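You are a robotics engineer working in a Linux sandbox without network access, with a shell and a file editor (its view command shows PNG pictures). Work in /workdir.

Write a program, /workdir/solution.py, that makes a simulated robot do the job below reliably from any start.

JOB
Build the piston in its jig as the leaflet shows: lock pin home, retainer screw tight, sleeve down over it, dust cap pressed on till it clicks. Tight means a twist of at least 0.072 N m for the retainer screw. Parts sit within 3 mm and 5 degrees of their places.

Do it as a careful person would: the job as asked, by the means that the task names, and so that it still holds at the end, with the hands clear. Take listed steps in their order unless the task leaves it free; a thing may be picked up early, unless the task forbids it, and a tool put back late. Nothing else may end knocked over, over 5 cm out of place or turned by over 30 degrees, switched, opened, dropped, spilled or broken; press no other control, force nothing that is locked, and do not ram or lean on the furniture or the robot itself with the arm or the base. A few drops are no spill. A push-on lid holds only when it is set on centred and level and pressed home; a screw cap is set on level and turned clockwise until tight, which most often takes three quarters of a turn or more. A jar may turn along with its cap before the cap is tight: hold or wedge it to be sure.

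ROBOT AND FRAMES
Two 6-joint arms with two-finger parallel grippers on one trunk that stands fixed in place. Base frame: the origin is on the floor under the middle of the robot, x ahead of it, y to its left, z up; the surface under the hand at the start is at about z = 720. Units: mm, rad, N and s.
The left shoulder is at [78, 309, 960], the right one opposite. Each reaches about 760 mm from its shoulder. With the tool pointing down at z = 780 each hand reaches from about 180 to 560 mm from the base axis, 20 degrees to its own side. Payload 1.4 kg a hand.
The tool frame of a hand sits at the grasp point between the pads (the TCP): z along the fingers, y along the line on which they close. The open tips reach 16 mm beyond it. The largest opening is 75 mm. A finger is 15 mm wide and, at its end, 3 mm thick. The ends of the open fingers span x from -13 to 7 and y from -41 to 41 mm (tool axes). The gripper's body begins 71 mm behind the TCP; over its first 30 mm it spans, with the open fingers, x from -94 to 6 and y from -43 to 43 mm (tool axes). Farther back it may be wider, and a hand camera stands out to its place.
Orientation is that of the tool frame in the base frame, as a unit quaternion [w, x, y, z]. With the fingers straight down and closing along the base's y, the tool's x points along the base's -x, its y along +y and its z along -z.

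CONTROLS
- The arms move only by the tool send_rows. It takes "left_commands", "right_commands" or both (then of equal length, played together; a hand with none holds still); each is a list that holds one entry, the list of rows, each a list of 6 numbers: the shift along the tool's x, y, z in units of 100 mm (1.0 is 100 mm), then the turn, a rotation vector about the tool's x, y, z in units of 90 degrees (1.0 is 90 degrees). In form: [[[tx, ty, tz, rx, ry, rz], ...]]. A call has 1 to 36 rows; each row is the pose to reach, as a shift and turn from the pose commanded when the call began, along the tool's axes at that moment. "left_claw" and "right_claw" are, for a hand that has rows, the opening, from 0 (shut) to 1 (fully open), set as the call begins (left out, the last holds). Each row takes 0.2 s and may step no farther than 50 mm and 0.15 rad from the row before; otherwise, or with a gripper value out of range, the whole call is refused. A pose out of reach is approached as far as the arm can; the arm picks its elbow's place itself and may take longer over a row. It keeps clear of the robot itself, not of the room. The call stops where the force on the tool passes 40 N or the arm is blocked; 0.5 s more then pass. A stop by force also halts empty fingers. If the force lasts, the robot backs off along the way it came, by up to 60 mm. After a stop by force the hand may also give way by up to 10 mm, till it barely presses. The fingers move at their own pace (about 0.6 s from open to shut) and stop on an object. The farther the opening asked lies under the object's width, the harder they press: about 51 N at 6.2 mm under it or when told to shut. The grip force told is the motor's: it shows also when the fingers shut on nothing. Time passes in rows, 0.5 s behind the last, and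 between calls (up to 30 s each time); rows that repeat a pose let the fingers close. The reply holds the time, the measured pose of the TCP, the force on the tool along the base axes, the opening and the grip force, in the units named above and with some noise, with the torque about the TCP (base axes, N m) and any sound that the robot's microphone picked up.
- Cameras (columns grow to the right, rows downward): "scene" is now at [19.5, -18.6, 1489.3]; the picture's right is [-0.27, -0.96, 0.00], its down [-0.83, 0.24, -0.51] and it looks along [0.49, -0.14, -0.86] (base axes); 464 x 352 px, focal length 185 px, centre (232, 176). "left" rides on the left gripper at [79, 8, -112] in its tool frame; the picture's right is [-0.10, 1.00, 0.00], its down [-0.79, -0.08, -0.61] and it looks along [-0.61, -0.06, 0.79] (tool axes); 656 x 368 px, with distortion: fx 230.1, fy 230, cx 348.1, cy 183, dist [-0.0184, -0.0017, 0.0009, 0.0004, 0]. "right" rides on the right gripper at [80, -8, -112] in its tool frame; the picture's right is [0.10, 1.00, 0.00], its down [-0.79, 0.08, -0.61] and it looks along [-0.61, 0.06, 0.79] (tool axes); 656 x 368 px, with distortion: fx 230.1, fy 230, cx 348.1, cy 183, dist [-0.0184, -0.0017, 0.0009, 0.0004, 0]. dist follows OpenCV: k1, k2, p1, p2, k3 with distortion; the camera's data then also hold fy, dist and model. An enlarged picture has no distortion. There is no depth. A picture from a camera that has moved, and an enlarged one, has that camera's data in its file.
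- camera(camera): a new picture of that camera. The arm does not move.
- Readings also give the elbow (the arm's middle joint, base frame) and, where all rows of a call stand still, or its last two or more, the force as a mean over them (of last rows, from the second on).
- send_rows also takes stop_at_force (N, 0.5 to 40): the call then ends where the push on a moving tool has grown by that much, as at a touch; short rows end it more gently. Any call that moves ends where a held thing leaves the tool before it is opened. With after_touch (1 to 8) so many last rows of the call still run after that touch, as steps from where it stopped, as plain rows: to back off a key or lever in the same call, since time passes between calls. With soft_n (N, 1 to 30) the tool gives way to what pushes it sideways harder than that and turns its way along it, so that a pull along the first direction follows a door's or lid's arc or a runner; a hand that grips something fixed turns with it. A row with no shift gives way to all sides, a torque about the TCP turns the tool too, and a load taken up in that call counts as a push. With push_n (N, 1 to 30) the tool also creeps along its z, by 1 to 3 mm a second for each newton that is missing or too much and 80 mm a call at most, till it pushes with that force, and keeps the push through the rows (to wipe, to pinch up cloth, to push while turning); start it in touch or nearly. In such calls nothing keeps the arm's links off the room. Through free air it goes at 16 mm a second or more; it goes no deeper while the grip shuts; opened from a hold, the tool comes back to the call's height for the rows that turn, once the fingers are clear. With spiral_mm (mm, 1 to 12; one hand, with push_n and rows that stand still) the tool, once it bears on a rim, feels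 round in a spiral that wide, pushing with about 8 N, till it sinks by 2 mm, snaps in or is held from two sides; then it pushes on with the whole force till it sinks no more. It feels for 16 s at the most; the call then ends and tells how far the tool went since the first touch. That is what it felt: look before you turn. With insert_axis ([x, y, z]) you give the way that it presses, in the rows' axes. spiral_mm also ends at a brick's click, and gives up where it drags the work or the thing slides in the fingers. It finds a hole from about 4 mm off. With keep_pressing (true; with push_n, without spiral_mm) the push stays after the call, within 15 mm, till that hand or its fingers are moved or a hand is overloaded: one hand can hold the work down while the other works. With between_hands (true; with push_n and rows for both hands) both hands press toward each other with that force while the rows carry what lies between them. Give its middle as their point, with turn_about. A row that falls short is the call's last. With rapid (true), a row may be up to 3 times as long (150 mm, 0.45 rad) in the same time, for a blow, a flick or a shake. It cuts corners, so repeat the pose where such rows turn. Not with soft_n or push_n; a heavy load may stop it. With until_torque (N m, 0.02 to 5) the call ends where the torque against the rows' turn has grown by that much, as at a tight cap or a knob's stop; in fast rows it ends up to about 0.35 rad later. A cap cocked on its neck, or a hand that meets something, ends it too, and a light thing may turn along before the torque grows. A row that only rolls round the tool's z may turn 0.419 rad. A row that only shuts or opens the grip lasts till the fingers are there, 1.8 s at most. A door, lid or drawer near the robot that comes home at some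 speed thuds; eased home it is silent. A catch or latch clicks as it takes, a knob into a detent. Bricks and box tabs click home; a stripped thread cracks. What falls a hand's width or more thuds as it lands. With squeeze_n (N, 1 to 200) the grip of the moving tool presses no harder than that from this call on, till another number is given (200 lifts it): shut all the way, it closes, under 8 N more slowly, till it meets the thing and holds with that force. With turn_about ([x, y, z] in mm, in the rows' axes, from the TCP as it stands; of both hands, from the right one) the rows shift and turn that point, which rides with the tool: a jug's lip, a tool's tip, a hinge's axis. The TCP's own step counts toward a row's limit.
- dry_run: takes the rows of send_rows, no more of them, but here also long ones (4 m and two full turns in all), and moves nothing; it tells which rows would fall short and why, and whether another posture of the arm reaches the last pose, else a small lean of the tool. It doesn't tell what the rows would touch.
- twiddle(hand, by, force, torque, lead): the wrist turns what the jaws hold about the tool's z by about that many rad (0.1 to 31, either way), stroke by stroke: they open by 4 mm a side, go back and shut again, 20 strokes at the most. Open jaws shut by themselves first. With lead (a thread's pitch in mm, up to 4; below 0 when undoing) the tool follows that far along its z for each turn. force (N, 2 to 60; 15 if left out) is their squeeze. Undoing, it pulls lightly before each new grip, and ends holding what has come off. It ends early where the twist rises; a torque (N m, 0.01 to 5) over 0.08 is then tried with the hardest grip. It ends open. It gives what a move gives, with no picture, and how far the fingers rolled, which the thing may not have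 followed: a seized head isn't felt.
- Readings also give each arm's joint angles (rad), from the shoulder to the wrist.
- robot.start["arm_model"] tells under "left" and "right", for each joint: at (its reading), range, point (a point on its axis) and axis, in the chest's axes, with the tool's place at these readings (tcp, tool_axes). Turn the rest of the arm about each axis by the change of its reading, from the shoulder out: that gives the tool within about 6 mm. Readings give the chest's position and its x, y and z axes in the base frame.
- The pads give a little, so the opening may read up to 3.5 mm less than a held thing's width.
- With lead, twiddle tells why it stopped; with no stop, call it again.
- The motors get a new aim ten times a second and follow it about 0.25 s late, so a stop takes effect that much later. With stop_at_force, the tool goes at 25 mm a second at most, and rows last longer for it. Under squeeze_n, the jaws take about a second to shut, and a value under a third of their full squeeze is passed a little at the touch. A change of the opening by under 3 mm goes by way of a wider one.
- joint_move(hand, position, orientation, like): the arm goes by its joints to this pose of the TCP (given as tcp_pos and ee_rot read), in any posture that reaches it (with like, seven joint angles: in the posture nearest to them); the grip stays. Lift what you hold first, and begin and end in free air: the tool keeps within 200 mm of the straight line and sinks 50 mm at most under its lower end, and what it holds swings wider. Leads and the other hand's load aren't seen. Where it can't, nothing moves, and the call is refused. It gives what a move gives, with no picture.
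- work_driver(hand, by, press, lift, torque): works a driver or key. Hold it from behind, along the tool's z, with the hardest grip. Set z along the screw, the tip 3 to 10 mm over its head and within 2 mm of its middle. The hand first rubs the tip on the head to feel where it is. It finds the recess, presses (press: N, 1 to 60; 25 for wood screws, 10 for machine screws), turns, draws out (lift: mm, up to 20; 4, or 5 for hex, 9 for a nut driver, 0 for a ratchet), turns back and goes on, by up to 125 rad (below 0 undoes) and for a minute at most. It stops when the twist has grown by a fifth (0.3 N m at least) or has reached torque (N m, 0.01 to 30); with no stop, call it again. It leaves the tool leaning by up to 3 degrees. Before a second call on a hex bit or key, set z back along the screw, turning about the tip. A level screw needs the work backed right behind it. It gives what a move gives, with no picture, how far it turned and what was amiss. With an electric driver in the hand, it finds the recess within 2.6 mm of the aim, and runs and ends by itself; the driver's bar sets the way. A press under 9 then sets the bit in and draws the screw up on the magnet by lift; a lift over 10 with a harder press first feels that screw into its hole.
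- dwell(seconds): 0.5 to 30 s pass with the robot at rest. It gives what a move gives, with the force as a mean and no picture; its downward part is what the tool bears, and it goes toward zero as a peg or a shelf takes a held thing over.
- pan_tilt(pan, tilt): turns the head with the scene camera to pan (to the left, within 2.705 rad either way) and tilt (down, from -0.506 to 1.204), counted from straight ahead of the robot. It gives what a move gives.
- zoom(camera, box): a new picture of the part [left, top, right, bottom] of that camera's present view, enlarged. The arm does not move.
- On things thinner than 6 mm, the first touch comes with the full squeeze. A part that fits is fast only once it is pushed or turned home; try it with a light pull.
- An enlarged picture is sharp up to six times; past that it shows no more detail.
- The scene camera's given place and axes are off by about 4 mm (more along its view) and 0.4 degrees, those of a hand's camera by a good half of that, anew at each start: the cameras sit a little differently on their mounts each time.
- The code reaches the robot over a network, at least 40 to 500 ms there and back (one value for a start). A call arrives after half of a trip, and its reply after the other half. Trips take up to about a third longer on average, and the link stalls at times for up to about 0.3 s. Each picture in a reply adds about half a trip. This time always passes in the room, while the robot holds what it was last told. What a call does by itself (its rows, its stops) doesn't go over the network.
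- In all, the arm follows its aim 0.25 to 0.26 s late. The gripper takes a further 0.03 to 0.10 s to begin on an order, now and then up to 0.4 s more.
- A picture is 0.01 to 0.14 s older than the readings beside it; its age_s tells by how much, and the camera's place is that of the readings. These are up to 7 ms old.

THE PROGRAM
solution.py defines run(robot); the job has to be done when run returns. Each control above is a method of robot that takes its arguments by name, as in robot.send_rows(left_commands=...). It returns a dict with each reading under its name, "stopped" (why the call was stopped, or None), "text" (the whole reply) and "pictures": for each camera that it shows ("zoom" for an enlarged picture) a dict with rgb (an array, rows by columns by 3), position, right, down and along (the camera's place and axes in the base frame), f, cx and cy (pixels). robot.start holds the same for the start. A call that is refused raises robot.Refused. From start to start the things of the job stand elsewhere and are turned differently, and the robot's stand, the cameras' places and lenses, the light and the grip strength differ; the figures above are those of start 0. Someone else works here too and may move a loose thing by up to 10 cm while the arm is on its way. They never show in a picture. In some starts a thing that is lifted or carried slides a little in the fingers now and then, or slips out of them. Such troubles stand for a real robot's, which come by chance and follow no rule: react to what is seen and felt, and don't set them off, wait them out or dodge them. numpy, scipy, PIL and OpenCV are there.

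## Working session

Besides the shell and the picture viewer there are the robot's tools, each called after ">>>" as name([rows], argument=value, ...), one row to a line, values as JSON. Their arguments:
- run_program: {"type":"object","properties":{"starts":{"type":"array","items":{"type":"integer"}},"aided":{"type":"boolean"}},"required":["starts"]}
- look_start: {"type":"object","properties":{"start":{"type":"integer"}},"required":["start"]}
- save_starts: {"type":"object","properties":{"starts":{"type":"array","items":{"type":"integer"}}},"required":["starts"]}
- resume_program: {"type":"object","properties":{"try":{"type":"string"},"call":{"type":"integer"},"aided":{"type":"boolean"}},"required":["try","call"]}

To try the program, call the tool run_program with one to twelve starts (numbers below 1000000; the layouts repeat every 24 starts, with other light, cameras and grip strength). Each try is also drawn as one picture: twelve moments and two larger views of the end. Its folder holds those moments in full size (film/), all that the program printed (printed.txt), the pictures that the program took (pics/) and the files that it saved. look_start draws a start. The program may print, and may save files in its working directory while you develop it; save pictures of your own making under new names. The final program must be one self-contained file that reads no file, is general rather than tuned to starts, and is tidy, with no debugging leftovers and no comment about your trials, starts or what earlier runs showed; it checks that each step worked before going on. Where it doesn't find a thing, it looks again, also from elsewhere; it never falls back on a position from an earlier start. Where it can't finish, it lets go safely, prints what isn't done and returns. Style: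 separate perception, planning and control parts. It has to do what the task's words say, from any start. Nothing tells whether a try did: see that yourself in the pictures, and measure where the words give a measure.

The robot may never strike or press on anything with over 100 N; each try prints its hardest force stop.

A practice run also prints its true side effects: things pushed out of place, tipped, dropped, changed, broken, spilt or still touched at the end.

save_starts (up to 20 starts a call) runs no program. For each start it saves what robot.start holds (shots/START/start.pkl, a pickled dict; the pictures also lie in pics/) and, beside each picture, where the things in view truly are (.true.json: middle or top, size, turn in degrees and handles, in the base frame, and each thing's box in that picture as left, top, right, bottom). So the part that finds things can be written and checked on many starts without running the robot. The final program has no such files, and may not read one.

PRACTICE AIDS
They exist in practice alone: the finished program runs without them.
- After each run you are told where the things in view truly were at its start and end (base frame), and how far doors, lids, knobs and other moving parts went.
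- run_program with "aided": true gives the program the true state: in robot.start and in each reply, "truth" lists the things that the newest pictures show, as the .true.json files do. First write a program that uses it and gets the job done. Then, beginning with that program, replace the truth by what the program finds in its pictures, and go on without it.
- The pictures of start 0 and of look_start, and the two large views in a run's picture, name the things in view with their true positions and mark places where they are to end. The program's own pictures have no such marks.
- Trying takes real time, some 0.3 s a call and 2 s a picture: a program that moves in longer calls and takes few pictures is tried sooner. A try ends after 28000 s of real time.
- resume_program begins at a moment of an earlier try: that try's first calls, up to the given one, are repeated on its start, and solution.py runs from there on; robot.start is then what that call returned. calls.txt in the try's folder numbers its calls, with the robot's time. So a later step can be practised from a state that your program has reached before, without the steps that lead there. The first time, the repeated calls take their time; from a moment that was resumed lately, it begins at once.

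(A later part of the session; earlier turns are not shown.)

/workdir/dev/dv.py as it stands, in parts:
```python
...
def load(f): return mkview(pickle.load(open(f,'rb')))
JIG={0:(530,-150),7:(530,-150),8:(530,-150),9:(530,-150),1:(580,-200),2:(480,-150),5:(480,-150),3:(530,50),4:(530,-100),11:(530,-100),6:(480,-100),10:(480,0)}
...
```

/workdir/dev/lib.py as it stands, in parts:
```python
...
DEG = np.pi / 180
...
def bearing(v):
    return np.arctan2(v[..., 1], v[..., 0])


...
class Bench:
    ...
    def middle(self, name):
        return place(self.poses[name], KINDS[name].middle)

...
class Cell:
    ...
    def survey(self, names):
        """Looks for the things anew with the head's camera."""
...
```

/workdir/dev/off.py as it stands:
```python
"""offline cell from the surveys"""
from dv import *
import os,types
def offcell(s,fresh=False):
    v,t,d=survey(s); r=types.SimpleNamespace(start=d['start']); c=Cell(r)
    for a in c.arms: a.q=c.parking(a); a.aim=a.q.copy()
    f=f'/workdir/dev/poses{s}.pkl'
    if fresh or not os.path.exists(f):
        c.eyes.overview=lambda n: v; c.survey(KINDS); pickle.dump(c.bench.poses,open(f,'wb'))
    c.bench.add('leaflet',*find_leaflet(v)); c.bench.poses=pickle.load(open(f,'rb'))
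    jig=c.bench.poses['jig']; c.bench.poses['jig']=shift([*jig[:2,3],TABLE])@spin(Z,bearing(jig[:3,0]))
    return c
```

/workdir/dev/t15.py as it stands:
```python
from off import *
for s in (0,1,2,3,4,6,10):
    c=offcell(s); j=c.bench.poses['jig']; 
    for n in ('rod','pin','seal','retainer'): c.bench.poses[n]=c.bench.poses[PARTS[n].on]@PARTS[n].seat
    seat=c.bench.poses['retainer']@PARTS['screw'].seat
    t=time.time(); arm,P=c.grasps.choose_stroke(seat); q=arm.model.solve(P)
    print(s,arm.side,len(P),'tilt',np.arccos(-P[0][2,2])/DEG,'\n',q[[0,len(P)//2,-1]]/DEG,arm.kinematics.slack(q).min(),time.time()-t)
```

View /tmp/a.png

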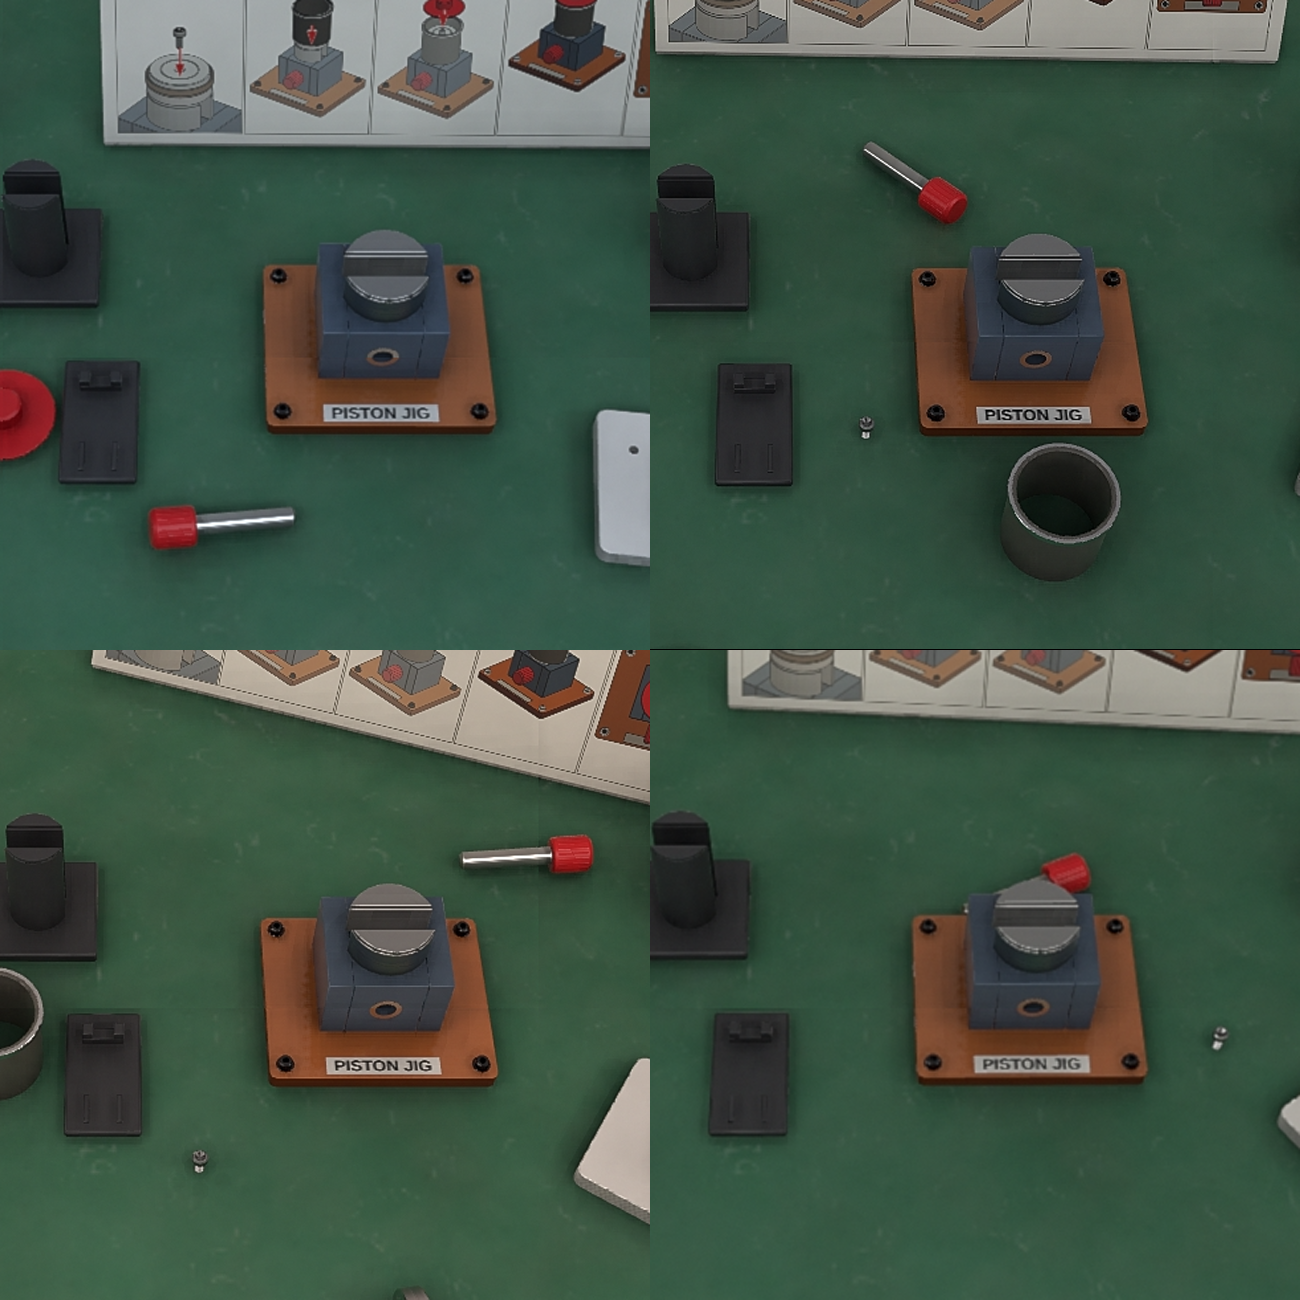

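```bash
cd /workdir/dev; cat > t19.py <<'E'
from off import *
for s in range(12):
    v,t,d=survey(s); c=offcell(s); b=c.bench
    j=np.array(JIG[s])-[10,0]; print(s,'jig',j,end=' | ')
    for n in ('rod','pin','screw','sleeve','cap','board'):
        k=[x for x in t if x==n][0] if n in t else None
        p=np.array(t[k].get('middle',t[k].get('top')))[:2] if k else b.middle(n)[:2]
        h=bearing(b.poses[n][:3,2 if n in('rod','pin') else 0])/DEG
        print(n,'%4d %4d'%tuple(p),('h%4d'%h if n in('rod','pin','board') else ''),('r%d'%(abs(np.arcsin(b.poses[n][2,0]))/DEG) if n=='rod' else ''),end=' | ')
    print('leaf %d %d h%d'%(*b.poses['leaflet'][:2,3],bearing(b.poses['leaflet'][:3,0])/DEG))
print({n:(b.poses[n][:2,3]-b.poses['jig'][:2,3]).round() for n in ('fork','rest','stand','driver')})
E
python3 t19.py
```

```text
0 jig [ 520 -150] | Traceback (most recent call last):
  File "/workdir/dev/t19.py", line 7, in <module>
    p=np.array(t[k].get('middle',t[k].get('top')))[:2] if k else b.middle(n)[:2]
      ~~~~~~~~~~~~~~~~~~~~~~~~~~~~~~~~~~~~~~~~~~~~^^^^
IndexError: too many indices for array: array is 0-dimensional, but 1 were indexed
```

```bash
cd /workdir/dev; sed -i "s/p=np.array(t\[k\].get('middle',t\[k\].get('top')))\[:2\] if k else b.middle(n)\[:2\]/p=b.middle(n)[:2]/" t19.py; python3 t19.py; python3 -c "
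from off import *
v,t,d=survey(4); print(t['rod']); print(t['leaflet']); print(list(t))"
```

```text
0 jig [ 520 -150] | rod  397 -114 h 134 r4 | pin  450  125 h -86  | screw  534  -58   | sleeve  624  138   | cap  560  219   | board  442 -373 h -56  | leaf 762 5 h13
1 jig [ 570 -200] | rod  456 -197 h -75 r74 | pin  434 -256 h 155  | screw  714 -293   | sleeve  466  112   | cap  433  -25   | board  478 -419 h -69  | leaf 793 -102 h-7
2 jig [ 470 -150] | rod  641   -5 h 124 r1 | pin  558  123 h-178  | screw  432 -268   | sleeve  550  276   | cap  254  -13   | board  404 -404 h-120  | leaf 748 -146 h1
3 jig [520  50] | rod  426   28 h 134 r50 | pin  392  -15 h-105  | screw  296   -9   | sleeve  314   53   | cap  626  116   | board  458 -198 h -82  | leaf 716 49 h2
4 jig [ 520 -100] | rod  727  179 h  37 r0 | pin  409   -9 h -76  | screw  532 -410   | sleeve  484  317   | cap  478  116   | board  422 -311 h -96  | leaf 686 -125 h0
5 jig [ 470 -150] | rod  568 -141 h-155 r1 | pin  376  -39 h  50  | screw  297 -193   | sleeve  392  119   | cap  570  169   | board  429 -414 h -67  | leaf 706 -187 h3
6 jig [ 470 -100] | rod  525 -220 h  -2 r4 | pin  351  -72 h 107  | screw  586  -15   | sleeve  335  180   | cap  578  193   | board  303 -267 h -87  | leaf 704 -28 h12
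7 jig [ 520 -150] | rod  500  205 h  -1 r0 | pin  639  -77 h  40  | screw  457  -44   | sleeve  394 -144   | cap  294   57   | board  415 -386 h-117  | leaf 751 -119 h-1
8 jig [ 520 -150] | rod  418 -119 h  59 r0 | pin  286    4 h -47  | screw  523 -247   | sleeve  616  -58   | cap  350  228   | board  492 -407 h-104  | leaf 741 -63 h-4
9 jig [ 520 -150] | rod  298 -156 h-178 r10 | pin  628 -255 h  93  | screw  414  -46   | sleeve  485   69   | cap  631  140   | board  392 -354 h-123  | leaf 739 -175 h-18
10 jig [470   0] | rod  253  125 h  -1 r0 | pin  579  -62 h  77  | screw  519  -75   | sleeve  370  293   | cap  655  361   | board  398 -239 h-108  | leaf 746 75 h4
11 jig [ 520 -100] | rod  586  287 h  -1 r0 | pin  599 -105 h 111  | screw  492 -212   | sleeve  550  208   | cap  368  222   | board  462 -340 h -54  | leaf 750 -128 h-3
{'fork': array([ 61., 202.]), 'rest': array([-54., 161.]), 'stand': array([  81., -251.]), 'driver': array([  80., -252.])}
{'name': 'piston rod', 'centre': [714.0, 178.0, 741.0], 'size': [47.0, 47.0, 78.0], 'yaw': -143.0, 'tilt': 86, 'foot_top_z': [715.0, 768.0]}Traceback (most recent call last):
  File "<string>", line 3, in <module>
    v,t,d=survey(4); print(t['rod']); print(t['leaflet']); print(list(t))
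                                            ~^^^^^^^^^^^
KeyError: 'leaflet'
```

```bash
cd /workdir/dev; python3 t15.py; ls ../pics ../runs/022_start0/v | head -60; python3 - <<'E'
import pickle
d=pickle.load(open('/workdir/shots/0/start.pkl','rb')); print(d.keys()); print(d['text'][:1500])
E
```

```text
0 right 14 tilt 19.999999999999993 
 [[ 15.31  51.18 -26.9  -30.76  19.05  70.97]
 [ 17.35  43.98 -13.03 -51.17   0.    -0.  ]
 [ 19.24  49.25 -23.24 -35.85 -17.61 -60.39]] 0.5019737856852393 0.12477564811706543
1 right 14 tilt 30.000000000000004 
 [[  6.11  54.83 -31.98 -36.78  27.02  61.58]
 [ 12.03  43.88 -10.29 -63.47  -5.51  -9.58]
 [ 16.22  59.86 -41.77 -26.56 -29.03 -73.06]] 0.42870964392386646 0.14900684356689453
2 right 14 tilt 14.999999999999995 
 [[ 19.06  41.47  -9.75 -36.94  14.14  69.66]
 [ 19.36  38.55  -4.21 -49.49   0.     0.  ]
 [ 19.63  40.72  -8.37 -39.99 -13.02 -59.41]] 0.6097481627633863 0.2100849151611328
3 left 14 tilt 30.000000000000004 
 [[-33.98  58.93 -40.   -27.39  29.03  73.09]
 [-28.73  43.06  -8.75 -64.64  -0.    -0.  ]
 [-23.82  54.08 -30.58 -37.42 -27.03 -61.6 ]] 0.44320680304066573 0.20883870124816895
4 right 14 tilt 25.000000000000004 
 [[ 19.65  53.14 -29.72 -35.34  22.28  61.08]
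 [ 23.75  44.92 -13.6  -56.2   -4.52  -9.72]
 [ 26.7   56.55 -36.29 -27.82 -24.01 -72.06]] 0.45061391761992 0.21177291870117188
6 right 14 tilt 14.999999999999995 
 [[ 24.86  45.96 -17.63 -33.54  14.13  69.64]
 [ 25.14  42.77 -11.5  -46.42   0.     0.  ]
 [ 25.4   45.14 -16.09 -36.69 -13.02 -59.39]] 0.5505204123970631 0.24596047401428223
10 right 14 tilt 25.000000000000004 
 [[ 32.19  54.15 -31.62 -34.46  22.28  61.06]
 [ 36.27  45.7  -15.03 -55.56  -4.52  -9.72]
 [ 39.2   57.71 -38.51 -26.77 -24.01 -72.04]] 0.4323581022683698 0.29088640213012695
../pics:

../runs/022_start0/v:
001_c49_ex_rod_r.pkl
002_c58_grip_rod_r.pkl
003_c64_me_rod_r.pkl
004_c64_me_rod_r.pkl
005_c64_me_rod_l.pkl
006_c64_me_rod_l.pkl
007_c72_me_rod_r.pkl
008_c72_me_rod_r.pkl
009_c72_me_rod_l.pkl
010_c72_me_rod_l.pkl
011_c82_me_rod_r.pkl
012_c82_me_rod_r.pkl
013_c82_me_rod_l.pkl
014_c82_me_rod_l.pkl
015_c94_me_rod_r.pkl
016_c94_me_rod_r.pkl
017_c94_me_rod_l.pkl
018_c94_me_rod_l.pkl
019_c103_me_rod_r.pkl
020_c103_me_rod_r.pkl
021_c103_me_rod_l.pkl
022_c103_me_rod_l.pkl
023_c108_me_rod_r.pkl
024_c108_me_rod_r.pkl
025_c108_me_rod_l.pkl
026_c108_me_rod_l.pkl
027_c113_me_rod_r.pkl
028_c113_me_rod_r.pkl
029_c113_me_rod_l.pkl
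030_c113_me_rod_l.pkl
031_c124_me_rod_r.pkl
032_c124_me_rod_r.pkl
033_c124_me_rod_l.pkl
034_c124_me_rod_l.pkl
035_c130_me_rod_r.pkl
036_c130_me_rod_r.pkl
037_c130_me_rod_l.pkl
038_c130_me_rod_l.pkl
039_c135_me_rod_r.pkl
040_c135_me_rod_r.pkl
041_c135_me_rod_l.pkl
042_c135_me_rod_l.pkl
043_c140_me_rod_r.pkl
044_c140_me_rod_r.pkl
045_c140_me_rod_l.pkl
046_c140_me_rod_l.pkl
047_c148_me_rod_r.pkl
048_c148_me_rod_r.pkl
049_c148_me_rod_l.pkl
050_c148_me_rod_l.pkl
051_c161_me_rod_r.pkl
052_c161_me_rod_r.pkl
053_c161_me_rod_l.pkl
054_c161_me_rod_l.pkl
055_c169_me_rod_r.pkl
056_c169_me_rod_r.pkl
057_c169_me_rod_l.pkl
dict_keys(['stopped', 'text', 'clock', 'left_tcp_pos', 'left_ee_rot', 'left_force', 'left_moment', 'left_gripper_width', 'left_grip_force', 'left_joint angles', 'left_elbow', 'right_tcp_pos', 'right_ee_rot', 'right_force', 'right_moment', 'right_gripper_width', 'right_grip_force', 'right_joint angles', 'right_elbow', 'chest position', 'chest axes', 'head pan, tilt', 'pictures', 'arm_model'])
clock: 0.0
left_tcp_pos: [278.3, 439.2, 966.0]
left_ee_rot: [-0.008, -0.005, 1.0, -0.002]
left_force: [0.8, 0.1, 0.1]
left_moment: [-0.01, 0.03, 0.02]
left_gripper_width: 75.0
left_grip_force: 0.1
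left_joint angles: [-0.487, 0.112, 0.0, 1.766, 1.279, 1.576, -0.476]
left_elbow: [105.2, 321.1, 1223.5]
right_tcp_pos: [295.0, -151.2, 1015.3]
right_ee_rot: [-0.007, -0.003, 1.0, 0.003]
right_force: [-0.1, 0.2, 0.4]
right_moment: [-0.01, -0.02, 0.01]
right_gripper_width: 74.9
right_grip_force: 0.1
right_joint angles: [0.485, 0.187, 0.0, 1.484, 1.482, 1.559, 0.476]
right_elbow: [119.4, -269.2, 1219.5]
chest position: [0.0, 0.1, 959.9]
chest axes: [[1.0, 0.0, 0.0], [0.0, 1.0, 0.0], [0.0, 0.0, 1.0]]
head pan, tilt: [-0.278, 1.035]
```

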